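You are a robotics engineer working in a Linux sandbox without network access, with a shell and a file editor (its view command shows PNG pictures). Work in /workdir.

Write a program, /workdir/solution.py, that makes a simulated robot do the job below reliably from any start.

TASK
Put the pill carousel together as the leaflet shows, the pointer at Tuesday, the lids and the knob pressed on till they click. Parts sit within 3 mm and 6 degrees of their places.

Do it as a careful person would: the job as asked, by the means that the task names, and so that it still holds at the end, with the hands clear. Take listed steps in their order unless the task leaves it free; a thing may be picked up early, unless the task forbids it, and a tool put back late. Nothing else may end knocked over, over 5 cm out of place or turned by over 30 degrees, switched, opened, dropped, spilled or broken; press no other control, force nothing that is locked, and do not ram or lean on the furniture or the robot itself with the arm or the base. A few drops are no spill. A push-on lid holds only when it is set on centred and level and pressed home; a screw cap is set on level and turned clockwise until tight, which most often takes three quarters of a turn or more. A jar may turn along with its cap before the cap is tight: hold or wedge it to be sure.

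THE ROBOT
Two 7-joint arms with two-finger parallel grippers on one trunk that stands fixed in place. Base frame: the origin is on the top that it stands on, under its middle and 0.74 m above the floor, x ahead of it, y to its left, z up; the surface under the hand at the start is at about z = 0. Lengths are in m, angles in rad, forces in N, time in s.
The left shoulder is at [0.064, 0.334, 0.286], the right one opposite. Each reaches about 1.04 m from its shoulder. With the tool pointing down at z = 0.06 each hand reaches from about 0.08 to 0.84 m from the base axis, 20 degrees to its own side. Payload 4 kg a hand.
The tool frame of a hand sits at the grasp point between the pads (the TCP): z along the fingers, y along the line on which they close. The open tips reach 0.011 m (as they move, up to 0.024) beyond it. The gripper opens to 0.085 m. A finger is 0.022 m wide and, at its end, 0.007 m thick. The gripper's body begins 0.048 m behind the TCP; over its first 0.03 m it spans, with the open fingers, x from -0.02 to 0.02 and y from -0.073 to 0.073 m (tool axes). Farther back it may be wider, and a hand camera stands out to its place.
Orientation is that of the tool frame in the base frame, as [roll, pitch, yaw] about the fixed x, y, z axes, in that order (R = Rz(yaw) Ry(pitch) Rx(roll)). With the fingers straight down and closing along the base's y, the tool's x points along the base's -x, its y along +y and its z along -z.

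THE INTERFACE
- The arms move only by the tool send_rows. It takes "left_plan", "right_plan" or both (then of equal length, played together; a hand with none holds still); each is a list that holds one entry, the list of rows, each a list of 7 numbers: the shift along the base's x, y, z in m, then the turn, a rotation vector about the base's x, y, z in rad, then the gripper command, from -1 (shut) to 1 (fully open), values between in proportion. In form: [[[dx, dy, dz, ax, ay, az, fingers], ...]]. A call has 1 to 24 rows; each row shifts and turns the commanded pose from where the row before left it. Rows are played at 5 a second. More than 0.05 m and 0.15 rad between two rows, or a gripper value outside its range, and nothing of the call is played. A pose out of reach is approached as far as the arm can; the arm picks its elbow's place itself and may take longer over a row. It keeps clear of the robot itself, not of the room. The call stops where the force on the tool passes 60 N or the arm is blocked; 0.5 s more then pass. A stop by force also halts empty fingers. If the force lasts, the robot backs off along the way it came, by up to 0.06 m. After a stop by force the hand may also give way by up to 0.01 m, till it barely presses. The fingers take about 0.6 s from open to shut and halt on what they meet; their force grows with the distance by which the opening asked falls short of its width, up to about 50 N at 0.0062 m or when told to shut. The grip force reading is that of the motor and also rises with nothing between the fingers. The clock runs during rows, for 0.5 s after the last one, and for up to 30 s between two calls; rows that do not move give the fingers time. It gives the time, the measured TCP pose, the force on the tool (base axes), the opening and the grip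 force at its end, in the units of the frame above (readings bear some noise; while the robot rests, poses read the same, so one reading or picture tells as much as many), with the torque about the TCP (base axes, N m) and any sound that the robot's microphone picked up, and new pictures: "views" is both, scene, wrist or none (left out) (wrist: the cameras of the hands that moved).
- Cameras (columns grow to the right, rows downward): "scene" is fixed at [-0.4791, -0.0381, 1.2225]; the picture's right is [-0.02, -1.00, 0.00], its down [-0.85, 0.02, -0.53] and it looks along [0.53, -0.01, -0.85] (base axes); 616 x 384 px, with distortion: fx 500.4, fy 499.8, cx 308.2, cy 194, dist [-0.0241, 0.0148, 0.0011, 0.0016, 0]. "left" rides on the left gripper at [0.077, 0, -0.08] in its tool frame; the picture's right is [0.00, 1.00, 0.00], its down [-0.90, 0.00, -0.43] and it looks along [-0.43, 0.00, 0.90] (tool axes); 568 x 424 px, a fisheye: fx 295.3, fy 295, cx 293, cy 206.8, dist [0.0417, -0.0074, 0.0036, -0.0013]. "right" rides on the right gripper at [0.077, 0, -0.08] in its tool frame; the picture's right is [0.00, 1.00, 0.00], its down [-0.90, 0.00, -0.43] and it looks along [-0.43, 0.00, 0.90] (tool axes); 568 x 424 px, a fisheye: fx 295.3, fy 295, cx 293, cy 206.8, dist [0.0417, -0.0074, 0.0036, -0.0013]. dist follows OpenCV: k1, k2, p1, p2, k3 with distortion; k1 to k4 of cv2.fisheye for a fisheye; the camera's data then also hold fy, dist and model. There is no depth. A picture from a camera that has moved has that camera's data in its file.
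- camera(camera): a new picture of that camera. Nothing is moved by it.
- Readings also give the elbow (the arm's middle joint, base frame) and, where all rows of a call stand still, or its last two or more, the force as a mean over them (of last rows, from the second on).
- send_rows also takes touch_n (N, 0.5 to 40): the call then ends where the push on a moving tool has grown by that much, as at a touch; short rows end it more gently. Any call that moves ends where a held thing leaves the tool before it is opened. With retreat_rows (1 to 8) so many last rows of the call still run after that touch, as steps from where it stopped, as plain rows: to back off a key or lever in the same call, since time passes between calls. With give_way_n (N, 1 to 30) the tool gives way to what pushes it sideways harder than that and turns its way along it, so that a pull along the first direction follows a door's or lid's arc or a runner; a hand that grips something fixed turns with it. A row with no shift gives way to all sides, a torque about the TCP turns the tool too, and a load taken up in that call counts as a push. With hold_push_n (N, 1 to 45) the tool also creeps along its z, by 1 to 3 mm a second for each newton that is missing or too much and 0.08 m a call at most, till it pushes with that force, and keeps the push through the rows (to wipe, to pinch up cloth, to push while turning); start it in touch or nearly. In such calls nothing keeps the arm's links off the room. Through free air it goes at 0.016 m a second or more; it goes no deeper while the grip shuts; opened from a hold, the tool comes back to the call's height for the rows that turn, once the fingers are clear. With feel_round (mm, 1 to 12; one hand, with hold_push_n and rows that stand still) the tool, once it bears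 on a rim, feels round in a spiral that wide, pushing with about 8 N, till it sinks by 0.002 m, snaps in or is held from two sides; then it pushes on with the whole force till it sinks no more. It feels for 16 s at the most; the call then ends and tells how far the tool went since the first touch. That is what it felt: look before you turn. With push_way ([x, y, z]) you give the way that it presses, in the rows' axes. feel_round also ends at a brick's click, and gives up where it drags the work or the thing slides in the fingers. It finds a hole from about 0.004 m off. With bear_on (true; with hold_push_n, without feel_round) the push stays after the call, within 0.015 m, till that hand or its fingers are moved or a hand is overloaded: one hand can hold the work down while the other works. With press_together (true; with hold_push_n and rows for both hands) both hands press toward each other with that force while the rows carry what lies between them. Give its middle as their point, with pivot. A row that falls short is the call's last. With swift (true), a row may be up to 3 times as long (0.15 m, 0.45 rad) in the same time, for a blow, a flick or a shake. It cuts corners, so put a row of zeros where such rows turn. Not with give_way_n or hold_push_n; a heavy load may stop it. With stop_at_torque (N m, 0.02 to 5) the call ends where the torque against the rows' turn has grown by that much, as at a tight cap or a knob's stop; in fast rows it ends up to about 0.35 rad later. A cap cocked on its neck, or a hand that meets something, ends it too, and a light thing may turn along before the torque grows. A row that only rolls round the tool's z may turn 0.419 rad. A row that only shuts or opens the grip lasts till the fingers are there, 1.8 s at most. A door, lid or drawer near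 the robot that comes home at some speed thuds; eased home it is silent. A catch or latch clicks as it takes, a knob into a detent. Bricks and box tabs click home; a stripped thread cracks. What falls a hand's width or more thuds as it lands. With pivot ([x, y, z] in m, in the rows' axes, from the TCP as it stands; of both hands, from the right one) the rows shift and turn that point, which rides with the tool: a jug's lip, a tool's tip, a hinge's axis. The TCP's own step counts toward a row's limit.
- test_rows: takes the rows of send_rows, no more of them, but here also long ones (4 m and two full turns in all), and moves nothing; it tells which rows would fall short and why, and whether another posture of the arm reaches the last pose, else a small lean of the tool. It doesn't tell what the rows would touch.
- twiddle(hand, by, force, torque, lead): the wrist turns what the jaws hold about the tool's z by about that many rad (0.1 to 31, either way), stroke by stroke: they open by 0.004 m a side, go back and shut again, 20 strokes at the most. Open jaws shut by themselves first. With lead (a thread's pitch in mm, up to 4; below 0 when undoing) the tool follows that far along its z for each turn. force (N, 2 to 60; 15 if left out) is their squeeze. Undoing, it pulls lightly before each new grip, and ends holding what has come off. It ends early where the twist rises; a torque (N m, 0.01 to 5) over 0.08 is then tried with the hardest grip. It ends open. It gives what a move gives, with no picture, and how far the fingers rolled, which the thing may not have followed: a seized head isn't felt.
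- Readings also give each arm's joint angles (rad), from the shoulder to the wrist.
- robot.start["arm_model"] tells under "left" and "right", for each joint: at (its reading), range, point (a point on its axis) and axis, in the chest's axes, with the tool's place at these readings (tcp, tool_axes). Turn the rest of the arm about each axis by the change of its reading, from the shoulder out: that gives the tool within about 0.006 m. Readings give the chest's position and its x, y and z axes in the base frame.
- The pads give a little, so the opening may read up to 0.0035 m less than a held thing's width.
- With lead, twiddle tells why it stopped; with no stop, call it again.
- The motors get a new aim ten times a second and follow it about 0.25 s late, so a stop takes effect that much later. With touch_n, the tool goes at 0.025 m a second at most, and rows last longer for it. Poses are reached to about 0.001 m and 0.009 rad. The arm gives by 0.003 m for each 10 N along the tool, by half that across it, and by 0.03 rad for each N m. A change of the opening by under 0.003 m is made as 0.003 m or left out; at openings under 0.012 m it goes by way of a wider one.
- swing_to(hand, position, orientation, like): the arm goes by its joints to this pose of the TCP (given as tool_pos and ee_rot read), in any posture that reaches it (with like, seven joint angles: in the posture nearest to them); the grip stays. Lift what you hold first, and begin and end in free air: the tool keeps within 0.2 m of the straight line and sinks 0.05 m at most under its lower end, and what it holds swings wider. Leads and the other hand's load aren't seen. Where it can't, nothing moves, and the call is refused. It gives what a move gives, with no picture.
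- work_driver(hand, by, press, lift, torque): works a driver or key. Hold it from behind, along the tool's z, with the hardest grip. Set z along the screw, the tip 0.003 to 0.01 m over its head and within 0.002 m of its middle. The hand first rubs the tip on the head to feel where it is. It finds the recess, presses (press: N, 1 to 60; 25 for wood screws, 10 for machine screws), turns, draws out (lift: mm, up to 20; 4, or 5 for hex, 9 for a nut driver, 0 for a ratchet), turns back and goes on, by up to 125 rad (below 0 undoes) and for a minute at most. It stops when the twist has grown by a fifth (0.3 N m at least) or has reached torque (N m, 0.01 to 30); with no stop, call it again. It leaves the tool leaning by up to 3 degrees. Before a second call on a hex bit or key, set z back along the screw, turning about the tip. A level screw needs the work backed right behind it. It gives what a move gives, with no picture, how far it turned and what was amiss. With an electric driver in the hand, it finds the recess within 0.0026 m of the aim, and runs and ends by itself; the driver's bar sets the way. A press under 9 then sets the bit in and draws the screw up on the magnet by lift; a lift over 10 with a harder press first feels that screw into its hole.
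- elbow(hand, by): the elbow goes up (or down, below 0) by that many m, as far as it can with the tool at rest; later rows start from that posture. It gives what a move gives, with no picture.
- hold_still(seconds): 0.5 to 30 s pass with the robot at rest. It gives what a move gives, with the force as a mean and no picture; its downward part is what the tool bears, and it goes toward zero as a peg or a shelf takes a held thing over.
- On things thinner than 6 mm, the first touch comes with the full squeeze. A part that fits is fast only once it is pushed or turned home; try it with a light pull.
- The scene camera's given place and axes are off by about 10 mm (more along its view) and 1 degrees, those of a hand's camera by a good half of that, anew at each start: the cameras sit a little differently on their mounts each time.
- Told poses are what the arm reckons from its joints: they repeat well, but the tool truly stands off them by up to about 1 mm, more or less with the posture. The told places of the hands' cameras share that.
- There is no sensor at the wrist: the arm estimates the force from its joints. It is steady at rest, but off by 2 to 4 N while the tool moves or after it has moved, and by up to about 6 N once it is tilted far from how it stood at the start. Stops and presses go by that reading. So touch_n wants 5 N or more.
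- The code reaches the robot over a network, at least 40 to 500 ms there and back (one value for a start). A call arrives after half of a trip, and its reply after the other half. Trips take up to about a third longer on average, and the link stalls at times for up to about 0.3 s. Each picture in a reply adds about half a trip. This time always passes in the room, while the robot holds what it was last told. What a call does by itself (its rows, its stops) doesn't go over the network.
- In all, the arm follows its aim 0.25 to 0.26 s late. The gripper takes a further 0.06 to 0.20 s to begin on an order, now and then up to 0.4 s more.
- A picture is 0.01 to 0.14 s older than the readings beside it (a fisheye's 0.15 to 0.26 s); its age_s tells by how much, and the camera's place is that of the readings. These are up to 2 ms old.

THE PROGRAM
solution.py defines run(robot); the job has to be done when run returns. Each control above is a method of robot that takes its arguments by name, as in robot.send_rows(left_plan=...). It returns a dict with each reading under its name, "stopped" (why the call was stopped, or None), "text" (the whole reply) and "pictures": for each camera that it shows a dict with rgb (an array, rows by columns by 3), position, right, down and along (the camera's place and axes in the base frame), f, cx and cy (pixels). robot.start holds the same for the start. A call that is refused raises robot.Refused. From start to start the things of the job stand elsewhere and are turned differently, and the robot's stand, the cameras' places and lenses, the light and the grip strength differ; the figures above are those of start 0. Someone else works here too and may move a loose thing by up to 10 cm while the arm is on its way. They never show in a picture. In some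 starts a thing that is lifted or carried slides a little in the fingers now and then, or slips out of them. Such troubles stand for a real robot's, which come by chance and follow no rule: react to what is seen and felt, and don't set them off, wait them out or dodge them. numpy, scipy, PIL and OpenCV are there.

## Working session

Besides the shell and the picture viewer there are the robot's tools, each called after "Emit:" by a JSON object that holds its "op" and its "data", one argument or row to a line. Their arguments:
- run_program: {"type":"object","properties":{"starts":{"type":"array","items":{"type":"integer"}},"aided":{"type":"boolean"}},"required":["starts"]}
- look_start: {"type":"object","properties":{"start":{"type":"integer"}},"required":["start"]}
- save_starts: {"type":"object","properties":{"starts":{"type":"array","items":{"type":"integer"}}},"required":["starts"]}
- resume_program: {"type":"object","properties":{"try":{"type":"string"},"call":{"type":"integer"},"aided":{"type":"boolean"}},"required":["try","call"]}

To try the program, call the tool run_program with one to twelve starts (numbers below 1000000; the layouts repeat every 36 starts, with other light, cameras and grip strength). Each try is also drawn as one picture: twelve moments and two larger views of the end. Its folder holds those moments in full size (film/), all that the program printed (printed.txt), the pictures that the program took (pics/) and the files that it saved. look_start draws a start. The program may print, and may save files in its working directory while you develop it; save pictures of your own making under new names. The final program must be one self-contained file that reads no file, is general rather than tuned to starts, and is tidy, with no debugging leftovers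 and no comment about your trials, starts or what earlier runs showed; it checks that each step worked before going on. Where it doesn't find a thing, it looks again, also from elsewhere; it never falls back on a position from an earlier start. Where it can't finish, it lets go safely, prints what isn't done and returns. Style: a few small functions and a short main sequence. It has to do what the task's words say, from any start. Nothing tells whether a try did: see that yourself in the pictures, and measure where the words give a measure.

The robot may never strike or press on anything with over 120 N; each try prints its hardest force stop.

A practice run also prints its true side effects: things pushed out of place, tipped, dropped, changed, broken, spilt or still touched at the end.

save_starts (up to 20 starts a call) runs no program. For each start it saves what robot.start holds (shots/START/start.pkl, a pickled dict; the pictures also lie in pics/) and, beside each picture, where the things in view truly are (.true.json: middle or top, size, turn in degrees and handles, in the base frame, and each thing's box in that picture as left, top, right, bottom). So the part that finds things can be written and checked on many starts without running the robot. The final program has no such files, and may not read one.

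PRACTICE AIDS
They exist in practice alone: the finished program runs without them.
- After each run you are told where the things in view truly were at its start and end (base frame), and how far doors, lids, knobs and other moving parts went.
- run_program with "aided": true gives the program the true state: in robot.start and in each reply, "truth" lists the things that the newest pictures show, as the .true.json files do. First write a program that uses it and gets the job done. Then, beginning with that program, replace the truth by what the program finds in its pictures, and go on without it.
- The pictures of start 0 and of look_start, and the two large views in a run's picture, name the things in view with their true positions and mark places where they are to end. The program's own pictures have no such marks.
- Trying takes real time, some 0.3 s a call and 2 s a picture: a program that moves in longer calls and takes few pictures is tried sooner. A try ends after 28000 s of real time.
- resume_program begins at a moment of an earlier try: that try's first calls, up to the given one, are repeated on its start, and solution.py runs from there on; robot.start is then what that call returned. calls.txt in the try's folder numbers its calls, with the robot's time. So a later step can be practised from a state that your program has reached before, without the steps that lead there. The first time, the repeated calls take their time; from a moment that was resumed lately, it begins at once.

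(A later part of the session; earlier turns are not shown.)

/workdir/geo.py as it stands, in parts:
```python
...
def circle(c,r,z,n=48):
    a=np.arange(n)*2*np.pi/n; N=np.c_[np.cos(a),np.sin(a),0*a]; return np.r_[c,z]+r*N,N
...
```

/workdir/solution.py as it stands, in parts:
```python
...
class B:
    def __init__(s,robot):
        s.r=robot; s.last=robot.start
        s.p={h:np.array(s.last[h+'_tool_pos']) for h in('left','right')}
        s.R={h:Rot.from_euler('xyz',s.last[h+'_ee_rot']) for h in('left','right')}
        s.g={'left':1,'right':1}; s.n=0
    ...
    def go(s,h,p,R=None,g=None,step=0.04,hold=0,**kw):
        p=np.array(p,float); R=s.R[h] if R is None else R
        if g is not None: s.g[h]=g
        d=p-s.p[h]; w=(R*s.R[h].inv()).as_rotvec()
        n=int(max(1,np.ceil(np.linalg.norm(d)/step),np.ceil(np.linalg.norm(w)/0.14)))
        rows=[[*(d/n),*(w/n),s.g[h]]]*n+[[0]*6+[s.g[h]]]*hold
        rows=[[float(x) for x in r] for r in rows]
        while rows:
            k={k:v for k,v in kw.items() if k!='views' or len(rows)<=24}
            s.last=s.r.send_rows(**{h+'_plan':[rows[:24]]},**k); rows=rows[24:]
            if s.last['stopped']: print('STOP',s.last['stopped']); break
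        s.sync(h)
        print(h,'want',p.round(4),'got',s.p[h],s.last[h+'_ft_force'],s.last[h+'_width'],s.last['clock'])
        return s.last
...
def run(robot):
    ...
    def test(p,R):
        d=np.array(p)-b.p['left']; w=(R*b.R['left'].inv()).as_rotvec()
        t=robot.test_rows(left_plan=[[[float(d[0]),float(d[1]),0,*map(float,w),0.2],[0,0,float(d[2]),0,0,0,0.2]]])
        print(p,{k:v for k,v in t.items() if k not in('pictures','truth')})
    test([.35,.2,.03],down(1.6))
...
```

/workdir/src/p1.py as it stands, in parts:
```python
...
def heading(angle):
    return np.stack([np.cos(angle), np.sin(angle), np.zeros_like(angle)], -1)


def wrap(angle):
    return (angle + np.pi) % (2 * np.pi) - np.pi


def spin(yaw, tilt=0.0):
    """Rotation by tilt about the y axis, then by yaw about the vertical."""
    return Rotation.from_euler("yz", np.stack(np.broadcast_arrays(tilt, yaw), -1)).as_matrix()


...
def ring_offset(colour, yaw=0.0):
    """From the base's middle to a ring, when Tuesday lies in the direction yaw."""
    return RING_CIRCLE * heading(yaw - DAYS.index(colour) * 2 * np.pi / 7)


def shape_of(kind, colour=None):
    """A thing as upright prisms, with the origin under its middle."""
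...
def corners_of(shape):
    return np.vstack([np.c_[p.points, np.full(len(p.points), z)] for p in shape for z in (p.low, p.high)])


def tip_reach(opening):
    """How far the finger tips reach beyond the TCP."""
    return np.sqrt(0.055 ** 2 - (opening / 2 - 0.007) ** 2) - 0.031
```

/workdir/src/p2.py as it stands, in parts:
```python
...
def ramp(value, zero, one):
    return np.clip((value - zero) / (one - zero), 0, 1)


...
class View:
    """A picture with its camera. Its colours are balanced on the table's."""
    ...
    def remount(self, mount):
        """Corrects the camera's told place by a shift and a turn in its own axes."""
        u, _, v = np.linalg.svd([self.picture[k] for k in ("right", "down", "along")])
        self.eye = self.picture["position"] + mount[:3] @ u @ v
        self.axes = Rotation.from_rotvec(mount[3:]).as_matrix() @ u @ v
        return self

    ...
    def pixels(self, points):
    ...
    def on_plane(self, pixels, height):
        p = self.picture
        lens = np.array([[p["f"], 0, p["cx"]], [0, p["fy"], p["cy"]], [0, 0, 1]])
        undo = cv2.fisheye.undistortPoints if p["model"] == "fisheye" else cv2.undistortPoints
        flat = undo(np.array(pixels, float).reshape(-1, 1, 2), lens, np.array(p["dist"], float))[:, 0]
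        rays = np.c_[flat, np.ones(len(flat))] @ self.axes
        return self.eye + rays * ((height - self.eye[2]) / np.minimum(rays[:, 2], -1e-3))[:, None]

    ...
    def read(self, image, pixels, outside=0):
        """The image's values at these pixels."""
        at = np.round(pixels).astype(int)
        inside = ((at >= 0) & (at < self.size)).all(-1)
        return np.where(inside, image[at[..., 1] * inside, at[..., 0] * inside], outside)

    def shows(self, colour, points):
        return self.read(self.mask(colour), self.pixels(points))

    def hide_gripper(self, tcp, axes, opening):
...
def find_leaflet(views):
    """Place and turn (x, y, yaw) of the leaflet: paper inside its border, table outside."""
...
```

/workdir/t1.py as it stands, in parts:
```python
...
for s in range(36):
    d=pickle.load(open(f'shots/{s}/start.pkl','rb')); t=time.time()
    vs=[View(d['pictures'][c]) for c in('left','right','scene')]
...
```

View /workdir/v/a.png

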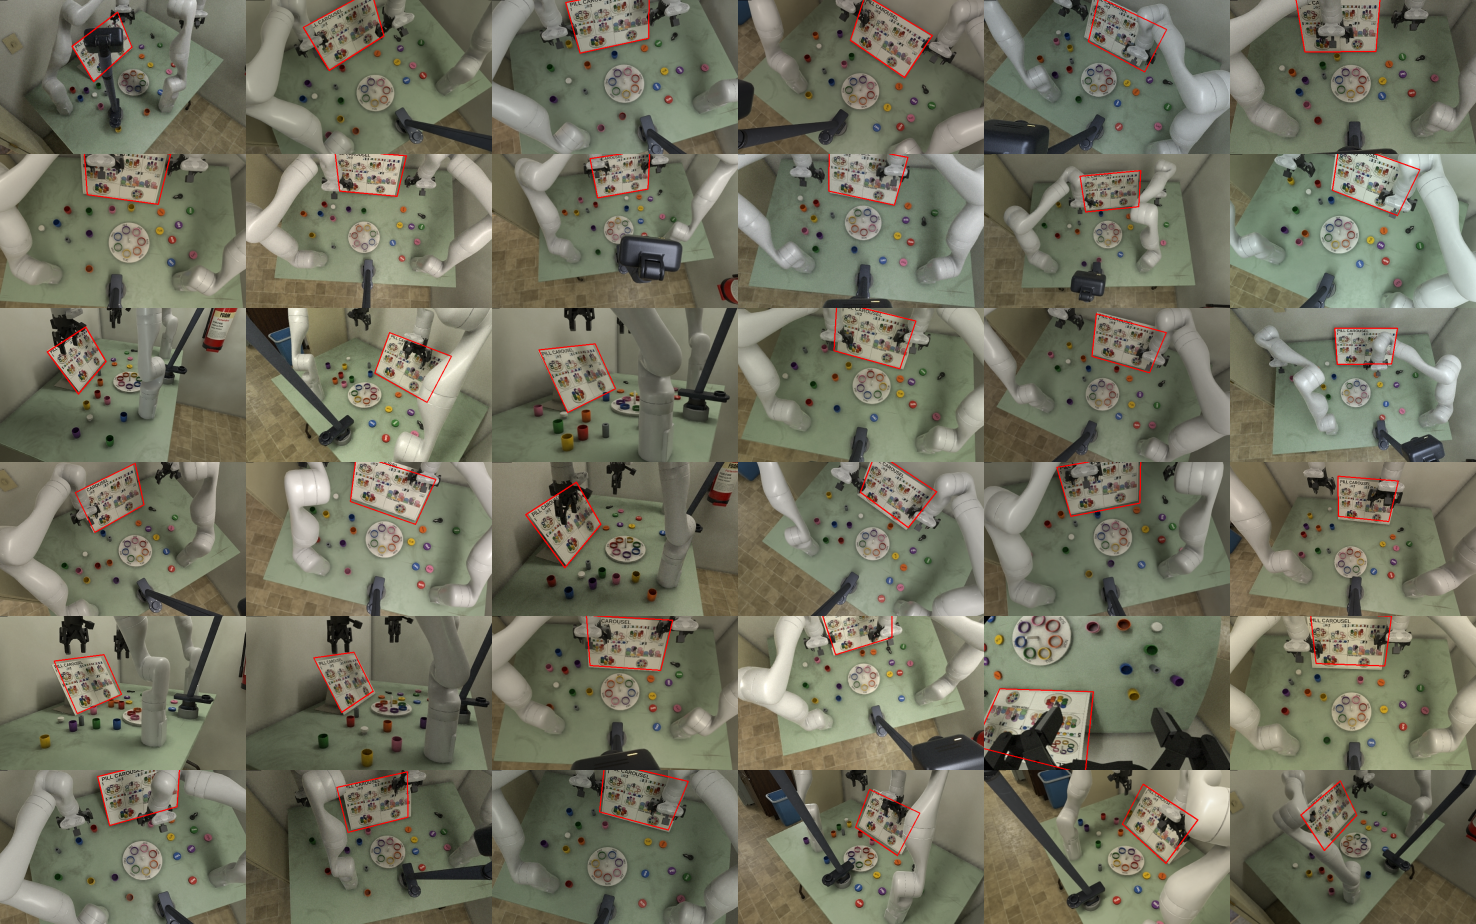

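```bash
cd /workdir; cat > src/p3.py <<'E'
# ------------------------------------------------------------------ what is where

SHOULDERS = {"left": np.array([0.06, 0.33, 0.286]), "right": np.array([0.06, -0.33, 0.286])}
ROBOT_SOLIDS = np.array(  # the arms' feet and the camera mast, as cylinders (x, y, radius, low, high)
    [(*at[:2], radius, low, high) for at in SHOULDERS.values()
     for radius, low, high in ((0.05, 0, 0.24), (0.075, 0.24, 0.34))]
    + [(0, 0, 0.052, 0, 0.05), (0, 0, 0.04, 0, 0.09)]
    + [(x, 0, 0.034, 0.08, 0.125) for x in (-0.09, -0.06, -0.03, 0, 0.02, 0.045)]
    + [(-0.012 - 0.107 * z, 0, 0.028, z, z + 0.2) for z in (0.12, 0.32, 0.52)])
KINDS_OF = {"grey": ("column",), "white": ("knob",), "black": ("pointer",), **{day: ("pot", "lid") for day in DAYS}}


def centroid(contour):
    m = cv2.moments(contour)
    return np.array([m["m10"], m["m01"]]) / (m["m00"] + 1e-9)


def blobs(view, colour):
    """Convex outlines of the patches of one colour."""
    mask = cv2.morphologyEx(view.mask(colour), cv2.MORPH_OPEN, np.ones((3, 3), np.uint8))
    contours = cv2.findContours(mask, cv2.RETR_EXTERNAL, cv2.CHAIN_APPROX_SIMPLE)[0]
    return [cv2.convexHull(c).astype(np.float32) for c in contours if 80 < cv2.contourArea(c) < 20000]


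def surroundings(view, blob):
    """Shares of the pixels round a blob that show the table, and that are out of sight."""
    points = blob[:, 0]
    out = points - centroid(blob)
    around = points + 5 * out / np.linalg.norm(out, axis=1, keepdims=True)
    return view.read(view.mask("table"), around).mean(), view.read(view.gripper, around, 1).mean()


def explain(view, blob, kind, colour):
    """How well a part of this kind on the table explains a blob, and its place and turn."""
    cloud, height = corners_of(shape_of(kind, colour)), KINDS[kind].height / 2
    middle = view.on_plane(centroid(blob), height)[0]
    answers = []
    for yaw in np.arange(0, 2 * np.pi, 0.2) if kind == "pointer" else [0.0]:
        place, turned = middle * (1, 1, 0), cloud @ spin(yaw).T
        for _ in range(3):
            model = cv2.convexHull(view.pixels(turned + place).astype(np.float32))
            place = place + middle - view.on_plane(centroid(model), height)[0]
        shared = cv2.intersectConvexConvex(model, blob)[0]
        answers.append((shared / (cv2.contourArea(model) + cv2.contourArea(blob) - shared), place, yaw))
    return max(answers, key=lambda answer: answer[0])


class Thing:
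    """A part that lies loose on the table."""

    def __init__(self, colour):
        self.colour, self.votes, self.sights = colour, {}, {}

    def note(self, kind, match, place, yaw, distance):
        weight = (match - 0.55) / distance
        self.votes[kind] = self.votes.get(kind, 0) + weight
        if kind not in self.sights or weight > 0.6 * self.sights[kind][0]:
            self.sights[kind] = weight, place, yaw
        self.kind = max(self.votes, key=self.votes.get)
        _, self.place, self.yaw = self.sights[self.kind]

    def solids(self):
        radius, height = KINDS[self.kind][:2]
        tips = [self.place + d * heading(self.yaw) for d in (0.022, 0.036)] if self.kind == "pointer" else []
        return [(*self.place[:2], radius, 0, height)] + [(*tip[:2], 0.011, 0, height) for tip in tips]


class World:
    """The leaflet, the base (x, y, direction of Tuesday), the loose parts and those already fitted."""

    def __init__(self, leaflet):
        self.leaflet, self.base, self.loose, self.fitted = leaflet, None, [], []

    def seat_of(self, kind, colour):
        offset = ring_offset(colour, self.base[2]) if colour in DAYS else 0
        return np.array([*self.base[:2], KINDS[kind].seat]) + offset

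    def carousel_solids(self):
        if self.base is None:
            return []
        solids = [(*self.base[:2], 0.005, 0, AXLE_TOP)]
        for kind, colour in self.fitted:
            x, y, z = self.seat_of(kind, colour)
            solids.append((x, y, KINDS[kind].radius, z, z + KINDS[kind].height))
        return solids

    def solids(self, but=None):
        disc = [] if self.base is None else [(*self.base[:2], DISC_RADIUS, 0, DISC_TOP),
                                             (*self.base[:2], RING_CIRCLE + 0.022, 0, RING_TOP)]
        loose = [solid for thing in self.loose if thing is not but for solid in thing.solids()]
        return np.array([*ROBOT_SOLIDS, *disc, *self.carousel_solids(), *loose])

    def leaflet_gap(self, points):
        """Distance to the leaflet on its stand, or to the wall behind it."""
        x, y, z = np.moveaxis((points - self.leaflet * (1, 1, 0)) @ spin(self.leaflet[2]), -1, 0)
        front = (z * LEAFLET_BACK - x * LEAFLET_TOP) / np.hypot(LEAFLET_BACK, LEAFLET_TOP)
        stand = np.maximum(np.maximum(front, z - LEAFLET_TOP), abs(y) - LEAFLET_HALF)
        return np.minimum(stand - 0.006, WALL_BEHIND_LEAFLET - x)

    def gap(self, centres, radii, but=None):
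        """Room between sets of spheres and all that is known."""
        x, y, radius, low, high = self.solids(but).T
        across = np.hypot(centres[..., 0, None] - x, centres[..., 1, None] - y) - radius
        along = np.maximum(low - centres[..., 2, None], centres[..., 2, None] - high)
        apart = np.hypot(np.maximum(across, 0), np.maximum(along, 0)) + np.minimum(np.maximum(across, along), 0)
        return (np.minimum(apart.min(-1), self.leaflet_gap(centres)) - radii).min(-1)

    def off_leaflet(self, view, point):
        sight = point + np.linspace(0, 0.8, 40)[:, None] * (view.eye - point)
        return self.leaflet_gap(sight).min() > -0.004

    def find(self, kind, colour):
        things = [thing for thing in self.loose if (thing.kind, thing.colour) == (kind, colour)]
        return max(things, key=lambda thing: thing.votes[kind], default=None)

    def note_parts(self, view):
        """Forgets the parts whose places show bare table, and notes those in the picture."""
        cross = np.array([(0, 0, 0), (1, 0, 0), (-1, 0, 0), (0, 1, 0), (0, -1, 0)]) * 0.009 + 0.006 * UP
        self.loose = [thing for thing in self.loose if view.shows("table", thing.place + cross).sum() < 4]
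        for colour, kinds in KINDS_OF.items():
            for blob in blobs(view, colour):
                spot = view.on_plane(centroid(blob), 0.01)[0]
                distance = np.linalg.norm(spot - view.eye)
                on_table, cut_off = surroundings(view, blob)
                if distance > 0.65 or on_table < 0.4 or cut_off > 0.1 or not self.off_leaflet(view, spot):
                    continue
                (match, place, yaw), kind = max(((explain(view, blob, kind, colour), kind) for kind in kinds),
                                                key=lambda answer: answer[0][0])
                if match > 0.6:
                    same = [t for t in self.loose if t.colour == colour and np.linalg.norm(t.place - place) < 0.025]
                    if not same:
                        self.loose.append(Thing(colour))
                    (same or self.loose)[-1].note(kind, match, place, yaw, distance)

    def guess_base(self, view):
        """The place and turn of the base that most patches of the rings' colours agree on, or None."""
        spots, offsets = [], []
        for day in DAYS:
            for blob in blobs(view, day):
                spot = view.on_plane(centroid(blob), 0.035 if ("pot", day) in self.fitted else 0.018)[0]
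                if self.off_leaflet(view, spot):
                    spots.append(complex(*spot[:2]))
                    offsets.append(complex(*ring_offset(day)[:2]))
        spots, offsets, best = np.array(spots), np.array(offsets), np.zeros(0, bool)
        for i, j in zip(*np.nonzero(np.triu(offsets[:, None] != offsets))):
            turn = np.exp(1j * np.angle((spots[i] - spots[j]) / (offsets[i] - offsets[j])))
            agree = abs(spots - spots[i] - turn * (offsets - offsets[i])) < 0.012
            best = agree if agree.sum() > best.sum() else best
        if len(set(offsets[best] if best.any() else [])) < 4:
            return None
        spots, offsets = spots[best], offsets[best]
        yaw = np.angle(((spots - spots.mean()) * np.conj(offsets - offsets.mean())).sum())
        middle = spots.mean() - np.exp(1j * yaw) * offsets.mean()
        return np.array([middle.real, middle.imag, yaw])

    def note_base(self, view, held=()):
        """Measures the base; returns its foot as this picture has it, or None."""
        shape = shape_of("base")
        for guess in (self.base, self.guess_base(view)):
            if guess is None:
                continue
            known, self.base = self.base, guess
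            x, share = fit(lambda x: [(view, shape, spin(x[3]), x[:3])], [*guess[:2], 0, guess[2]],
                           np.array([0.005, 0.005, 0.002, 0.05]), [*self.carousel_solids(), *held], (10, 5, 2.5))
            log("base", x, share)
            self.base = x[[0, 1, 3]] if share > 0.5 else known
            if share > 0.5:
                return x[:3]
        return None


E
cat > src/p4.py <<'E'
# ------------------------------------------------------------------ moving
# A pose is (x, y, z, yaw, tilt): yaw is the side that the camera is on, and tilt swings the fingers toward it.

WRIST, CAMERA = 0.31, np.array([0.077, 0.0, -0.08])
ROW_SHIFT, ROW_TURN = 0.044, 0.13
YAWS = np.radians(np.arange(0, 360, 15))


class Trouble(Exception):
    """A step did not work out."""


def tool_axes(poses):
    return spin(poses[..., 3], -poses[..., 4]) * (1, -1, -1)


def poses_at(point, in_tool, yaws, tilts):
    """The poses, for all these yaws and tilts, that bring a point given in the tool frame to this point."""
    yaws, tilts = (a.ravel() for a in np.meshgrid(yaws, tilts))
    poses = np.c_[np.zeros((len(yaws), 3)), yaws, tilts]
    poses[:, :3] = point - tool_axes(poses) @ in_tool
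    return poses


def shifted(pose, shift):
    return np.concatenate([pose[..., :3] + shift, pose[..., 3:]], -1)


def backed(pose, distance):
    return shifted(pose, -distance * tool_axes(pose)[..., 2])


def line(start, end):
    return np.linspace(start, [*end[:3], start[3] + wrap(end[3] - start[3]), end[4]], 12)


def paced(path, shift=ROW_SHIFT, most=999):
    """Poses along a path, about as far apart as a row may go."""
    path = np.c_[path[:, :3], np.unwrap(path[:, 3]), path[:, 4]]
    steps = np.diff(path, axis=0)
    cost = np.maximum(np.linalg.norm(steps[:, :3], axis=1) / shift, np.linalg.norm(steps[:, 3:], axis=1) / ROW_TURN)
    cost = np.r_[0, np.cumsum(cost + 1e-6)]
    marks = np.linspace(0, cost[-1], min(int(np.ceil(cost[-1])), most) + 1)[1:]
    return np.stack([np.interp(marks, cost, column) for column in path.T], 1)


def hand_spheres(opening):
    """The fingers, gripper, camera and wrist as spheres (x, y, z, radius) in the tool frame."""
    tip, pad = tip_reach(opening), opening / 2
    finger = [(x, pad + 0.004, tip - 0.004, 0.004) for x in (-0.007, 0, 0.007)]
    finger += [(x, pad + 0.006, tip - z, 0.006) for x in (-0.005, 0.005) for z in (0.012, 0.022)]
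    finger += [(0, pad + 0.011, tip - 0.035, 0.011), (0, pad + 0.016, tip - 0.055, 0.019), (0, 0.045, -0.07, 0.028)]
    body = [(0, 0, -0.075, 0.028), (0, 0, -0.12, 0.045), (0.08, 0, -0.095, 0.03), (0.045, 0, -0.12, 0.03),
            (0, 0, -0.18, 0.062), (0, 0, -0.25, 0.048), (0, 0, -WRIST, 0.055)]
    return np.array(finger + [(x, -y, z, r) for x, y, z, r in finger] + body)


class Hand:
    """One arm with its gripper and camera. All hands share the newest reply of the robot."""

    def __init__(self, name, robot, replies):
        self.name, self.robot, self.replies = name, robot, replies
        self.side, self.shoulder = (1 if name == "left" else -1), SHOULDERS[name]
        self.opening, self.load, self.parked = 0.085, None, False
        self.mount, self.tint = np.zeros(6), None

    def reading(self, what):
        return np.array(self.replies[-1][f"{self.name}_{what}"])

    def frame(self):
        return self.reading("tool_pos"), Rotation.from_euler("xyz", self.reading("ee_rot")).as_matrix()

    def pose(self):
        tcp, axes = self.frame()
        yaw = np.arctan2(axes[0, 1], -axes[1, 1])
        return np.array([*tcp, yaw, np.arctan2(axes[:, 2] @ heading(yaw), -axes[2, 2])])

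    def view(self):
        view = View(self.replies[-1]["pictures"][self.name], self.tint, self.mount)
        view.hide_gripper(*self.frame(), self.reading("width"))
        self.tint = view.tint
        return view

    def polar(self, poses):
        """Bearing and distance of the wrist from the shoulder, height, yaw against that bearing, and tilt."""
        x, y, _ = np.moveaxis(backed(poses, WRIST)[..., :3] - self.shoulder, -1, 0)
        bearing = np.arctan2(y, x)
        return np.stack([bearing, np.hypot(x, y), poses[..., 2], wrap(poses[..., 3] - bearing), poses[..., 4]], -1)

    def unpolar(self, polar):
        bearing, distance, height, twist, tilt = np.moveaxis(polar, -1, 0)
        yaw = bearing + twist
        at = self.shoulder + distance[..., None] * heading(bearing) + WRIST * np.sin(tilt)[..., None] * heading(yaw)
        return np.stack([at[..., 0], at[..., 1], height, yaw, tilt], -1)

    def reaches(self, poses):
        stretch = np.linalg.norm(backed(poses, WRIST)[..., :3] - self.shoulder, axis=-1)
        bearing, distance, _, twist, _ = np.moveaxis(self.polar(poses), -1, 0)
        return (stretch > 0.262) & (stretch < 0.69) & (distance > 0.19) & (abs(twist) < 2.8) & (abs(bearing) < 2.85)

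    def gap(self, world, poses, opening=None, but=None):
        spheres = hand_spheres(self.opening if opening is None else opening)
        if self.load is not None:
            spheres = np.vstack([spheres, self.load.spheres()])
        centres = poses[:, None, :3] + spheres[:, :3] @ tool_axes(poses).transpose(0, 2, 1)
        bulky = spheres[:, 3] > 0.018
        over_table = (centres[:, bulky, 2] - spheres[bulky, 3]).min(1)
        return np.minimum(world.gap(centres, spheres[:, 3], but), over_table)

    def routes(self, world, goal):
        """Clear paths to a pose: round the shoulder, lowest first."""
        start = self.pose()
        needed = min(0.015, self.gap(world, np.array([start, goal])).min() - 0.003)
        for height in (0.0, 0.16, 0.23, 0.34):
            tops = np.array([start, goal])
            tops[:, 2] = np.maximum(tops[:, 2], height)
            first, last = self.polar(tops)
            last_joint = -self.side * self.reading("joint angles")[6]
            first[3] = last_joint + wrap(first[3] - last_joint)
            path = np.vstack([line(start, tops[0]), self.unpolar(np.linspace(first, last, 60)), line(tops[1], goal)])
            if self.gap(world, path).min() > needed:
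                yield path

    def rows(self, poses):
        tcp, axes = self.frame()
        frames = np.concatenate([axes[None], tool_axes(poses)])
        turns = Rotation.from_matrix(frames[1:] @ frames[:-1].transpose(0, 2, 1)).as_rotvec()
        shifts = np.diff(np.vstack([tcp, poses[:, :3]]), axis=0)
        return [[*row, self.finger_order()] for row in np.c_[shifts, turns].tolist()]

    def finger_order(self):
        return float(np.clip(2 * self.opening / 0.085 - 1, -1, 1))

    def can_follow(self, path):
        reply = self.robot.test_rows(**{f"{self.name}_plan": [self.rows(paced(path, most=24))]})
        log("test", reply["text"][:200])
        return "fall short" not in reply["text"]

    def send(self, rows=(), still=0, **options):
        rows = list(rows) + [[0.0] * 6 + [self.finger_order()]] * still
        views = options.pop("views", "none")
        while rows:
            plan, rows = rows[:24], rows[24:]
            reply = self.robot.send_rows(**{f"{self.name}_plan": [plan]}, views="none" if rows else views, **options)
            self.replies[:] = [reply]
            if reply["stopped"]:
                break
        return self.replies[-1]

    def follow(self, path, shift=ROW_SHIFT, **options):
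        """Moves along a path that should be free."""
        self.parked = False
        reply = self.send(self.rows(paced(path, shift)), **options)
        miss = np.linalg.norm(self.reading("tool_pos") - path[-1, :3])
        if reply["stopped"] or miss > 0.02:
            raise Trouble(f"the {self.name} hand did not get there: {reply['stopped'] or 'out of reach'}")

    def move(self, *poses, **options):
        stops = [self.pose(), *poses]
        self.follow(np.vstack([line(a, b) for a, b in zip(stops, stops[1:])]), **options)

    def settle(self, pose, within=0.0003):
        """Moves to a pose and trims away what the joints' friction leaves."""
        for _ in range(4):
            self.move(pose, shift=0.025, still=1)
            log("settle", 1000 * (self.reading("tool_pos") - pose[:3]))
            if np.linalg.norm(self.reading("tool_pos")[:2] - pose[:2]) < within:
                break

    def set_fingers(self, opening):
        self.opening = opening
        self.send(still=3)


E
cat > src/p5.py <<'E'
# ------------------------------------------------------------------ the job

FIRST_LOOKS = [(0.28, 0.03), (0.42, 0.33), (0.18, 0.18), (0.42, -0.3), (0.16, -0.17)]
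FURTHER_LOOKS = [(0.2, 0.52), (0.2, -0.5), (0.02, 0.17), (0.02, -0.17), (0.45, 0.52), (0.45, -0.5), (0.42, 0.03),
                 (0.6, 0.33), (0.62, -0.3), (0.0, 0.48), (0.0, -0.48), (-0.1, 0.05), (-0.1, -0.05)]
STEPS = ([("column", "grey")] + [(kind, day) for kind in ("pot", "lid") for day in LEAFLET_ORDER]
         + [("pointer", "black"), ("knob", "white")])
HOVER, CARRY_HEIGHT = 0.07, 0.096


class Load:
    """A part in the fingers, with its foot and axes in the tool frame."""

    def __init__(self, thing, tcp, axes):
        self.kind, self.colour = thing.kind, thing.colour
        self.foot, self.axes = (thing.place - tcp) @ axes * (1, 0, 1), axes.T @ spin(thing.yaw)

    def spheres(self):
        radius, height = KINDS[self.kind][:2]
        ring = (radius - 0.004) * heading(np.arange(8) * np.pi / 4) + 0.004 * UP
        tip = [(0.04, 0, 0.004)] if self.kind == "pointer" else []
        points = self.foot + np.array([*ring, *tip]) @ self.axes.T
        return np.c_[points, np.full(len(points), 0.004)]

    def solid(self, tcp, axes):
        x, y, z = tcp + axes @ self.foot
        return x, y, KINDS[self.kind].radius + 0.001, z, z + KINDS[self.kind].height


def grasps(kind, place, yaws, tilts):
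    """Poses in which the pads pinch a standing part, with the tips clear of the table."""
    part, poses = KINDS[kind], []
    for tilt in tilts:
        height = max(part.grip + 0.008, 0.002 + 0.011 * abs(np.sin(tilt)) + 0.008 * np.cos(tilt))
        poses.append(poses_at(place + height * UP, (tip_reach(2 * part.radius) - 0.008) * UP, yaws, tilt))
    return np.vstack(poses)


class Job:
    def __init__(self, robot):
        self.robot, self.replies = robot, [robot.start]
        self.hands = [Hand(name, robot, self.replies) for name in SHOULDERS]
        self.views = [hand.view() for hand in self.hands] + [View(robot.start["pictures"]["scene"])]
        self.world = World(find_leaflet(self.views))

    # ---- getting about

    def park(self, hand):
        twist = np.clip(hand.polar(hand.pose())[3], -1.6, 1.6)
        spots = hand.unpolar(np.array([(hand.side * bearing, distance, 0.31, turn, 0) for bearing, distance in
                                       ((0.7, 0.3), (0.7, 0.21), (0.2, 0.21), (1.6, 0.25)) for turn in (twist, 2.4, -2.4)]))
        spots = spots[hand.gap(self.world, spots) > 0.015]
        for path in (path for spot in spots for path in hand.routes(self.world, spot)):
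            if hand.can_follow(path):
                hand.follow(path)
                hand.parked = True
                return
        raise Trouble(f"the {hand.name} hand cannot get out of the way")

    def go(self, options, **send):
        """Takes the cheapest option (cost, hand, pose, poses that are to follow) that the arm can reach."""
        for option in sorted(options, key=lambda option: option[0])[:40]:
            _, hand, pose, then = option
            for other in self.hands:
                if other is not hand and not other.parked:
                    self.park(other)
            for path in hand.routes(self.world, pose):
                stops = [pose, *then]
                if hand.can_follow(np.vstack([path, *(line(a, b) for a, b in zip(stops, stops[1:]))])):
                    log("go", hand.name, option[0], pose)
                    hand.follow(path, **send)
                    return option
        raise Trouble("no way there")

    def effort(self, hand, poses):
        """A cost for the way to these poses, and for awkward postures there."""
        now, there = hand.polar(hand.pose()), hand.polar(poses)
        stretch = np.linalg.norm(backed(poses, WRIST)[:, :3] - hand.shoulder, axis=1)
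        return (0.1 * abs(there - now)[:, [0, 3]].sum(1) + 0.2 * hand.parked + ramp(abs(there[:, 3]), 2.2, 2.8) * 0.5
                + ramp(stretch, 0.3, 0.262) * 0.4 + ramp(stretch, 0.55, 0.69) * 0.6)

    # ---- looking

    def picture(self, hand):
        view = hand.view()
        self.world.note_parts(view)
        return view

    def look_at(self, x, y, hands=None, distance=0.3):
        """Takes a picture of the table round a spot."""
        options, aim = [], CAMERA + (distance + 0.08) * np.array([-0.2, 0, 0.98])
        poses = poses_at(np.array([x, y, 0]), aim, YAWS, (0.2, 0, 0.45, -0.25))
        eyes = poses[:, :3] + tool_axes(poses) @ CAMERA
        blocked = self.world.gap(np.linspace((x, y, 0.02), eyes, 20, axis=1)[:, 4:], 0) < 0.01
        for hand in hands or self.hands:
            cost = self.effort(hand, poses) + 2 * abs(poses[:, 4] - 0.2) + 2 * blocked
            fine = hand.reaches(poses) & (hand.gap(self.world, poses) > 0.02)
            options += [(c, hand, pose, []) for c, pose in zip(cost[fine], poses[fine])]
        hand = self.go(options, still=2, views="wrist")[1]
        view = self.picture(hand)
        self.views.append(view)
        return view

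    def search(self, found, spots):
        for spot in spots:
            if found():
                break
            try:
                view = self.look_at(*spot)
            except Trouble:
                continue
            if self.world.base is None:
                self.world.base = self.world.guess_base(view)
        return found()

    def calibrate(self, hand):
        """Finds how a camera sits on its mount, from pictures of the base with the hand turned several ways."""
        views, world = [], self.world
        twists = (-2.2, -0.75, 0.75, 2.2)
        for twist in twists if hand.polar(hand.pose())[3] < 0 else twists[::-1]:
            poses = np.vstack([poses_at(np.array([*world.base[:2], 0]), (0.02, 0, height), YAWS, 0.0)
                               for height in (0.13, 0.18, 0.24)])
            cost = 2 * abs(hand.polar(poses)[:, 3] - twist) + 8 * poses[:, 2]
            fine = hand.reaches(poses) & (hand.gap(world, poses) > 0.015)
            self.go([(c, hand, pose, []) for c, pose in zip(cost[fine], poses[fine])], still=2, views="wrist")
            views.append(hand.view())
        shape = shape_of("base")
        x, share = fit(lambda x: [(copy.copy(view).remount(x[:6]), shape, spin(x[8]), x[6:] * (1, 1, 0)) for view in views],
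                       [*hand.mount, *world.base], np.array([0.005] * 3 + [0.008] * 3 + [0.01, 0.01, 0.1]),
                       world.carousel_solids(), (24, 12, 6, 3, 2.5))
        log("calibrate", hand.name, x, share)
        if share < 0.5:
            raise Trouble("the base is not where it was")
        hand.mount, world.base = x[:6], x[6:]

    def survey(self):
        world = self.world
        self.search(lambda: False, FIRST_LOOKS)
        self.search(lambda: world.base is not None and all(world.find(*step) for step in STEPS), FURTHER_LOOKS)
        world.leaflet = find_leaflet(self.views)
        for hand in sorted(self.hands, key=lambda hand: hand.parked):
            self.calibrate(hand)

    # ---- taking

    def seat_poses(self, hand, kind, colour):
        """Upright poses in which a hand can hold this part in its seat, and the room round the fingers in each."""
        poses = grasps(kind, self.world.seat_of(kind, colour), YAWS, [0.0])
        load, hand.load = hand.load, None
        gap = hand.gap(self.world, poses, 2 * KINDS[kind].radius + 0.008)
        hand.load = load
        fine = hand.reaches(poses) & (gap > 0.002)
        return poses[fine], gap[fine]

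    def grasp_options(self, thing):
        kind, options = thing.kind, []
        yaws = thing.yaw + np.radians([0, 20, -20, 180, 160, 200]) if kind == "pointer" else YAWS
        poses = grasps(kind, thing.place, yaws, (0, 0.3, -0.3, 0.55, -0.55, 0.8, 1.05, 1.3))
        for hand in self.hands:
            opening = 2 * KINDS[kind].radius + 0.016
            gap = np.min([hand.gap(self.world, backed(poses, d), opening, thing) for d in (0, 0.02, 0.045, HOVER)], 0)
            seats = self.seat_poses(hand, kind, thing.colour)[0]
            direct = (poses[:, 4] == 0) & (len(seats) > 0)
            if kind == "pointer":
                ends = poses[:, 3] - thing.yaw + self.world.base[2]
                direct &= hand.reaches(grasps(kind, self.world.seat_of(kind, thing.colour), ends, [0.0]))
            cost = self.effort(hand, poses) + 3 * ramp(gap, 0.012, 0.0) + 1.5 * abs(poses[:, 4]) + 2.0 * ~direct
            fine = hand.reaches(poses) & (gap > 0.002)
            options += [(c, hand, backed(pose, HOVER), [pose]) for c, pose in zip(cost[fine], poses[fine])]
        return options

    def measure(self, view, thing):
        shape = shape_of(thing.kind, thing.colour)
        x, share = fit(lambda x: [(view, shape, spin(x[2]), x * (1, 1, 0))], [*thing.place[:2], thing.yaw],
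                       np.array([0.004, 0.004, 0.2 if thing.kind == "pointer" else 1e-6]))
        log("measure", thing.kind, thing.colour, thing.place, x, share)
        if share > 0.4:
            thing.place, thing.yaw = x * (1, 1, 0), x[2]

    def take(self, kind, colour):
        """Picks a part up and returns the hand that holds it."""
        world = self.world
        thing = self.search(lambda: world.find(kind, colour), FIRST_LOOKS + FURTHER_LOOKS)
        if thing is None:
            raise Trouble("it is nowhere to be seen")
        expected, width = thing.place, 2 * KINDS[kind].radius
        for hand in self.hands:
            hand.opening = width + 0.016
        _, hand, _, (pose,) = self.go(self.grasp_options(thing), still=2, views="wrist")
        view = self.picture(hand)
        if thing is not world.find(kind, colour) or np.linalg.norm(thing.place - expected) > 0.015:
            raise Trouble("it is not where it was")
        self.measure(view, thing)
        pose = grasps(kind, thing.place, pose[3], [pose[4]])[0]
        hand.move(backed(pose, 0.045), pose, shift=0.02, still=1)
        log("at grasp", 1000 * (hand.reading("tool_pos") - pose[:3]))
        hand.set_fingers(width - 0.004)
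        log("width", hand.reading("width"), hand.reading("gripper_force"))
        hand.load = Load(thing, *hand.frame())
        world.loose.remove(thing)
        hand.move(shifted(pose, 0.012 * UP), backed(shifted(pose, 0.012 * UP), HOVER), shift=0.03)
        return hand

    def let_go(self, hand):
        hand.set_fingers(2 * KINDS[hand.load.kind].radius + 0.008)
        hand.load = None
        hand.move(backed(hand.pose(), HOVER), shift=0.03)

    def can_fit(self, hand):
        load = hand.load
        return abs(hand.pose()[4]) < 0.1 and len(self.seat_poses(hand, load.kind, load.colour)[0]) > 0

    def set_aside(self, hand):
        """Stands the held part on a free spot from which a hand can take it upright."""
        world, load, tilt = self.world, hand.load, hand.pose()[4]
        fitters = [h for h in self.hands if len(self.seat_poses(h, load.kind, load.colour)[0])]
        options = []
        for spot in (np.array([x, y, 0]) for x in np.arange(0.12, 0.5, 0.03) for y in np.arange(-0.36, 0.37, 0.03)):
            room = world.gap(spot[None] + 0.01 * UP, 0)
            upright = grasps(load.kind, spot, YAWS, [0.0])
            if room > 0.045 and any((h.reaches(upright) & (self.effort(h, upright) < 0.9)).sum() > 8 for h in fitters):
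                poses = poses_at(spot, load.foot, YAWS[::2], tilt)
                gap = hand.gap(world, poses, hand.opening + 0.012)
                cost = self.effort(hand, poses) + 2 * ramp(room, 0.08, 0.04) + np.linalg.norm(spot - hand.pose()[:3])
                fine = hand.reaches(poses) & (gap > -0.001)
                options += [(c, hand, shifted(pose, HOVER * UP), [pose]) for c, pose in zip(cost[fine], poses[fine])]
        pose = self.go(options)[3][0]
        hand.move(shifted(pose, 0.006 * UP), shift=0.025)
        hand.send(hand.rows(paced(line(hand.pose(), shifted(pose, -0.001 * UP)), 0.002)), touch_n=6)
        thing, (tcp, axes) = Thing(load.colour), hand.frame()
        nose = axes @ load.axes[:, 0]
        thing.note(load.kind, 0.9, (tcp + axes @ load.foot) * (1, 1, 0), np.arctan2(nose[1], nose[0]), 0.3)
        self.let_go(hand)
        world.loose.append(thing)

    # ---- fitting

    def measure_load(self, hand, view):
        load, (tcp, axes) = hand.load, hand.frame()
        shape = shape_of(load.kind, load.colour)
        turned = lambda x: spin(0.0, x[3]) @ load.axes @ spin(x[4])
        x, share = fit(lambda x: [(view, shape, axes @ turned(x), tcp + axes @ x[:3])], [*load.foot, 0, 0],
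                       np.array([0.002, 0.001, 0.001, 0.02, 0.1 if load.kind == "pointer" else 1e-6]))
        log("load", 1000 * load.foot, 1000 * x[:3], x[3:], share)
        load.foot, load.axes = x[:3], turned(x)

    def fit_in(self, hand):
        world, load = self.world, hand.load
        kind, colour, part = load.kind, load.colour, KINDS[load.kind]
        poses, gap = self.seat_poses(hand, kind, colour)
        if kind == "pointer":
            nose = tool_axes(np.zeros(5)) @ load.axes[:, 0]
            poses, gap = grasps(kind, world.seat_of(kind, colour), world.base[2] - np.arctan2(nose[1], nose[0]), [0.0]), np.ones(1)
        above = shifted(poses, (CARRY_HEIGHT - part.seat) * UP)
        looks = shifted(above, -0.035 * heading(poses[:, 3]))
        cost = self.effort(hand, poses) + 2 * ramp(gap, 0.014, 0.002)
        fine = hand.reaches(looks) & (hand.gap(world, looks) > 0.005)
        pose = self.go([(c, hand, look, [up, pose]) for c, look, up, pose in zip(cost[fine], looks[fine], above[fine], poses[fine])],
                       still=2, views="wrist")[3][1]
        view = self.picture(hand)
        self.measure_load(hand, view)
        foot = world.note_base(view, [load.solid(*hand.frame())])
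        if foot is None:
            raise Trouble("the base is not where it was")
        seat = world.seat_of(kind, colour)
        if kind == "lid":
            shape = [circle(0.018, 0.015, 0.042, colour)]
            x, share = fit(lambda x: [(view, shape, np.eye(3), x)], [*seat[:2], DISC_TOP + foot[2]], np.array([0.001, 0.001, 0.0003]),
                           [load.solid(*hand.frame())], (4, 2.5))
            log("pot", 1000 * (x - seat), share)
            seat[:2] = x[:2]
        yaw = pose[3]
        if kind == "pointer":
            nose = tool_axes(np.zeros(5)) @ load.axes[:, 0]
            yaw = world.base[2] - np.arctan2(nose[1], nose[0])
        home = poses_at(seat, load.foot, yaw, 0.0)[0]
        hand.move(shifted(home, (CARRY_HEIGHT - 0.005 - part.seat) * UP), shift=0.025)
        hand.settle(shifted(home, (part.mouth + 0.004 - part.seat) * UP))
        reply = hand.send(hand.rows(paced(line(hand.pose(), shifted(home, -0.004 * UP)), 0.004)), touch_n=8)
        log("touch", kind, 1000 * (hand.reading("tool_pos") - home[:3]), hand.reading("ft_force"), reply["stopped"], extra(reply))
        if hand.reading("tool_pos")[2] - home[2] > (part.mouth - part.seat) - 0.003:
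            reply = hand.send(still=5, hold_push_n=15, feel_round=3)
            log("feel", 1000 * (hand.reading("tool_pos") - home[:3]), hand.reading("ft_force"), reply["stopped"], extra(reply))
        for force in (15, 25, 40) if kind in ("lid", "knob") else (12,):
            reply = hand.send(still=6, hold_push_n=force)
            log("push", force, 1000 * (hand.reading("tool_pos") - home[:3]), hand.reading("ft_force"), reply["stopped"], extra(reply))
            if "click" in reply["text"]:
                break
        self.let_go(hand)
        world.fitted.append((kind, colour))

    def do(self, kind, colour):
        for _ in range(6):
            try:
                hand = self.take(kind, colour)
                if self.can_fit(hand):
                    return self.fit_in(hand)
                self.set_aside(hand)
            except Trouble as trouble:
                print(f"{colour} {kind}: {trouble}")
                if any(hand.load for hand in self.hands):
                    raise
        raise Trouble("gave up")


def run(robot):
    job = Job(robot)
    job.survey()
    for step in STEPS:
        log("=====", *step)
        job.do(*step)
    for hand in job.hands:
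        job.park(hand)
E
cat > src/dev.py <<'E'


# ---- development hooks
import pickle, time
np.set_printoptions(precision=4, suppress=True, linewidth=200)
_S = {"n": 0, "clock": 0, "truth": None}
def log(*a):
    if a[0] == "test" and "every row" in a[1]: return
    print(f"[{_S['n']} {_S['clock']:.0f}s]", *[round(float(x), 4) if isinstance(x, (float, np.floating)) else x for x in a])
def extra(reply):
    return [l for l in reply["text"].split("\n") if not l.startswith(("left_", "right_", "clock", "chest", "left joints", "right joints", "stopped"))]
class Spy:
    def __init__(s, r): s.r = r; s.start = r.start; s.Refused = r.Refused
    def __getattr__(s, name):
        def call(**k):
            reply = getattr(s.r, name)(**k); _S["n"] += 1
            if name != "test_rows":
                _S["clock"] = reply.get("clock", 0)
                if "sound" in reply["text"] or reply["stopped"] and "as much as" not in reply["stopped"]: log("!!", reply["stopped"], extra(reply))
            return reply
        return call
_view = Hand.view
def _spy_view(self):
    v = _view(self)
    job = _S.get("job"); w = job.world if job else None
    rec = dict(hand=self.name, reply=self.replies[-1], mount=self.mount, tint=self.tint,
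               load=None if self.load is None else dict(vars(self.load)), base=None if w is None else w.base,
               leaflet=None if w is None else w.leaflet, fitted=[] if w is None else list(w.fitted))
    pickle.dump(rec, open(f"view{_S['n']:03d}{self.name[0]}.pkl", "wb"))
    return v
Hand.view = _spy_view
_survey = Job.survey
def _spy_survey(self):
    _S["job"] = self
    _survey(self)
    log("things", [(t.colour, t.kind, t.place[:2].round(3).tolist(), round(t.votes[t.kind], 1)) for t in self.world.loose if self.world.find(t.kind, t.colour) is not t or t.votes[t.kind] < 0.5],
        "missing", [s for s in STEPS if not self.world.find(*s)])
Job.survey = _spy_survey
_run = run
def run(robot):
    t = time.time(); c = time.process_time()
    try: _run(Spy(robot))
    finally: print("real", round(time.time() - t), "cpu", round(time.process_time() - c))
E
cat > build.sh <<'E'
cd /workdir; cat src/p[1-9].py > solution.py; [ "$1" = dev ] && cat src/dev.py >> solution.py; python3 -m py_compile solution.py; wc -l solution.py
E
sh build.sh dev
cat > t2.py <<'E'
exec(open('solution.py').read())
import json
for s in range(0,36):
    d=pickle.load(open(f'shots/{s}/start.pkl','rb'))
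    T={t['name'].replace('pill ',''):t for t in json.load(open(f'shots/{s}/pics/000_scene.true.json'))['things']}
    Hand.view=_view
    class R: start=d
    t0=time.time(); j=Job(R)
    for v in j.views[:2]: j.world.note_parts(v)
    out=[]
    for t in j.world.loose:
        n=f'{t.colour} {t.kind}'
        e=np.linalg.norm(t.place[:2]-T[n]['centre'][:2]) if n in T else -1
        if e>.03 or (e<0 and j.world.find(t.kind,t.colour) is not t): out.append((n,t.place[:2].round(2).tolist(),round(t.votes[t.kind],2)))
    print(s,len(j.world.loose),out,[j.world.guess_base(v) for v in j.views[:2]],[k for k in ('knob','column','pointer') if any(t.kind==k for t in j.world.loose)],round(time.time()-t0,1))
E
python3 t2.py
```

```text
994 solution.py
0 6 [('pink pot', [0.33, -0.39], np.float64(0.69)), ('red pot', [0.39, -0.44], np.float64(0.97))] [None, None] [] 0.7
1 15 [('white knob', [0.37, 0.22], np.float64(0.17)), ('blue lid', [0.4, 0.43], np.float64(0.79)), ('purple lid', [0.48, 0.36], np.float64(0.7)), ('red lid', [0.47, 0.14], np.float64(1.03)), ('blue pot', [0.21, -0.16], np.float64(0.71))] [None, array([0.2427, 0.0424, 2.6792])] ['knob', 'column', 'pointer'] 0.7
2 12 [('black pointer', [0.77, 0.22], np.float64(0.19)), ('green lid', [0.48, 0.42], np.float64(0.79)), ('blue lid', [0.47, 0.04], np.float64(0.6)), ('grey column', [0.48, -0.34], np.float64(0.16))] [None, array([0.2898, 0.0396, 3.0703])] ['knob', 'column', 'pointer'] 0.6
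3 10 [('white knob', [0.3, 0.19], np.float64(0.33)), ('purple lid', [0.48, 0.37], np.float64(0.48)), ('purple pot', [0.38, -0.27], np.float64(0.59))] [None, None] ['knob'] 1.0
4 11 [('white knob', [0.29, 0.34], np.float64(0.25)), ('blue lid', [0.44, 0.46], np.float64(0.73))] [None, array([ 0.2739,  0.148 , -3.0581])] ['knob', 'column', 'pointer'] 0.7
5 15 [('green lid', [0.42, 0.18], np.float64(0.68)), ('blue lid', [0.25, 0.3], np.float64(0.64)), ('purple lid', [0.32, 0.27], np.float64(0.42)), ('grey column', [0.46, -0.37], np.float64(0.7))] [None, None] ['knob', 'column'] 0.7
6 11 [('yellow lid', [0.45, -0.06], np.float64(0.82)), ('blue lid', [0.33, 0.35], np.float64(0.51)), ('red lid', [0.41, 0.31], np.float64(0.41)), ('purple pot', [0.37, -0.32], np.float64(0.57))] [None, None] ['knob'] 0.7
7 11 [('blue lid', [0.37, 0.36], np.float64(0.68)), ('red lid', [0.45, 0.34], np.float64(0.52)), ('grey column', [0.4, -0.36], np.float64(0.26))] [None, None] ['knob', 'column'] 0.6
8 13 [('purple pot', [0.43, -0.29], np.float64(1.01)), ('pink lid', [0.27, -0.37], np.float64(0.27)), ('grey column', [0.48, -0.38], np.float64(0.39)), ('blue lid', [0.36, -0.08], np.float64(0.83))] [None, None] ['knob', 'column', 'pointer'] 0.6
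9 10 [('black pointer', [0.77, 0.25], np.float64(0.2)), ('orange lid', [0.4, 0.42], np.float64(1.05))] [array([0.3432, 0.03  , 1.437 ]), array([0.3434, 0.0332, 1.5762])] ['knob', 'column', 'pointer'] 0.6
10 12 [('blue lid', [0.48, -0.03], np.float64(0.62)), ('red lid', [0.29, 0.31], np.float64(0.44)), ('purple pot', [0.34, -0.41], np.float64(0.64))] [None, array([ 0.3005, -0.0639, -3.0589])] ['knob', 'column'] 0.7
11 12 [('white knob', [0.44, 0.23], np.float64(0.14)), ('blue lid', [0.47, 0.17], np.float64(0.88)), ('red lid', [0.55, 0.29], np.float64(0.93))] [array([ 0.2955,  0.041 , -3.0879]), array([ 0.3064,  0.0506, -3.0795])] ['knob', 'column', 'pointer'] 0.6
12 14 [('purple lid', [0.34, 0.6], np.float64(0.44)), ('orange lid', [0.4, 0.19], np.float64(0.68)), ('pink lid', [0.29, 0.35], np.float64(0.3))] [None, None] ['knob', 'column', 'pointer'] 0.6
13 8 [('yellow lid', [0.37, 0.42], np.float64(0.9)), ('blue lid', [0.44, 0.24], np.float64(0.92)), ('grey column', [0.35, -0.25], np.float64(0.46)), ('purple pot', [0.38, -0.17], np.float64(0.64))] [None, None] ['knob', 'column'] 0.6
14 13 [('green lid', [0.4, 0.38], np.float64(0.68)), ('blue lid', [0.42, -0.0], np.float64(0.61)), ('blue lid', [0.44, 0.02], np.float64(0.61)), ('blue pot', [0.24, -0.13], np.float64(0.56))] [None, None] ['knob'] 0.6
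15 13 [('white knob', [0.29, 0.52], np.float64(0.67)), ('green lid', [0.26, 0.34], np.float64(0.7)), ('purple pot', [0.39, -0.23], np.float64(0.71))] [array([ 0.3294, -0.021 , -1.5005]), array([ 0.3305,  0.0072, -1.6148])] ['knob', 'column', 'pointer'] 0.6
16 11 [('red lid', [0.46, 0.02], np.float64(0.97)), ('grey column', [0.48, -0.3], np.float64(0.14)), ('purple pot', [0.36, -0.19], np.float64(0.73))] [None, None] ['knob', 'column'] 0.7
17 12 [('orange lid', [0.51, 0.41], np.float64(0.67))] [array([0.2996, 0.1347, 1.505 ]), array([0.3018, 0.1486, 1.6304])] ['knob', 'column', 'pointer'] 0.6
18 9 [('blue lid', [0.48, 0.03], np.float64(0.88)), ('grey column', [0.49, -0.37], np.float64(0.31))] [None, None] ['knob', 'column', 'pointer'] 0.6
19 9 [('orange lid', [0.3, 0.2], np.float64(0.54)), ('grey column', [0.49, -0.27], np.float64(0.46))] [None, None] ['knob', 'column', 'pointer'] 0.6
20 14 [('blue lid', [0.46, 0.53], np.float64(0.79)), ('red lid', [0.57, 0.48], np.float64(0.64)), ('white knob', [0.44, 0.43], np.float64(0.57))] [None, array([ 0.2794,  0.1824, -1.732 ])] ['knob', 'column', 'pointer'] 0.7
21 12 [('grey column', [0.31, 0.22], np.float64(0.14)), ('orange lid', [0.47, -0.02], np.float64(0.86)), ('grey column', [0.51, -0.24], np.float64(0.29)), ('purple lid', [0.32, 0.22], np.float64(0.39))] [None, None] ['knob', 'column', 'pointer'] 0.6
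22 13 [('red lid', [0.45, 0.27], np.float64(0.42)), ('orange lid', [0.49, 0.19], np.float64(0.65)), ('grey column', [0.46, -0.44], np.float64(0.23)), ('white knob', [0.36, -0.4], np.float64(0.38))] [None, None] ['knob', 'column', 'pointer'] 0.6
23 15 [('black pointer', [0.78, 0.2], np.float64(0.25)), ('purple lid', [0.43, 0.45], np.float64(0.55)), ('red lid', [0.35, 0.44], np.float64(0.64)), ('black pointer', [0.5, -0.33], np.float64(0.44))] [None, None] ['knob', 'column', 'pointer'] 0.6
24 16 [('pink lid', [0.45, 0.2], np.float64(0.39))] [None, None] ['knob', 'column', 'pointer'] 0.7
25 13 [('green lid', [0.44, 0.45], np.float64(0.7)), ('grey column', [0.44, -0.26], np.float64(0.14)), ('blue pot', [0.23, -0.15], np.float64(0.76)), ('red lid', [0.45, 0.29], np.float64(0.32))] [array([ 0.3263, -0.0057, -1.3882]), None] ['knob', 'column'] 0.6
26 14 [('green lid', [0.24, 0.27], np.float64(0.61)), ('purple lid', [0.43, 0.26], np.float64(0.55)), ('pink lid', [0.18, -0.33], np.float64(0.15)), ('red lid', [0.39, 0.33], np.float64(0.53)), ('purple pot', [0.33, -0.28], np.float64(0.63))] [None, None] ['knob', 'pointer'] 0.6
27 16 [('white knob', [0.27, 0.19], np.float64(0.23)), ('green lid', [0.34, 0.41], np.float64(0.61)), ('pink lid', [0.5, 0.3], np.float64(0.36)), ('blue lid', [0.18, 0.23], np.float64(0.44)), ('purple lid', [0.26, 0.21], np.float64(0.31)), ('pink lid', [0.49, 0.32], np.float64(0.22)), ('red lid', [0.41, 0.26], np.float64(0.34))] [None, None] ['knob'] 0.6
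28 13 [('grey column', [0.27, 0.2], np.float64(0.35)), ('green lid', [0.33, 0.36], np.float64(0.72)), ('purple lid', [0.45, 0.48], np.float64(0.49))] [array([0.2759, 0.011 , 0.3654]), array([0.2766, 0.0415, 0.2858])] ['knob', 'column', 'pointer'] 0.7
29 13 [('blue lid', [0.45, 0.22], np.float64(0.65)), ('purple lid', [0.35, 0.4], np.float64(0.45)), ('pink lid', [0.27, -0.39], np.float64(0.37))] [None, None] ['knob', 'column', 'pointer'] 0.7
30 14 [('blue lid', [0.49, 0.33], np.float64(1.01)), ('red lid', [0.54, 0.23], np.float64(0.79)), ('purple lid', [0.21, 0.21], np.float64(0.6)), ('pink lid', [0.29, -0.39], np.float64(0.45))] [None, array([ 0.274 ,  0.0312, -3.0861])] ['knob', 'column', 'pointer'] 0.7
31 12 [('blue lid', [0.3, 0.22], np.float64(0.58)), ('pink lid', [0.36, 0.15], np.float64(0.44)), ('blue lid', [0.28, 0.25], np.float64(0.5)), ('purple lid', [0.24, 0.34], np.float64(0.32))] [None, None] ['knob', 'pointer'] 0.6
32 10 [('black pointer', [0.78, 0.18], np.float64(0.48)), ('green lid', [0.42, 0.29], np.float64(0.94))] [None, None] ['knob', 'pointer'] 0.7
33 8 [('red lid', [0.34, 0.23], np.float64(1.06)), ('white knob', [0.34, 0.09], np.float64(0.28))] [None, None] ['knob', 'pointer'] 0.6
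34 11 [('red lid', [0.39, 0.55], np.float64(0.65)), ('blue pot', [0.25, -0.07], np.float64(0.95))] [array([0.3016, 0.1195, 3.064 ]), None] [] 0.6
35 8 [('grey column', [0.3, -0.22], np.float64(0.24))] [array([ 0.3034,  0.0271, -0.1322]), array([ 0.2921,  0.0331, -0.1783])] ['knob', 'column', 'pointer'] 0.6
```

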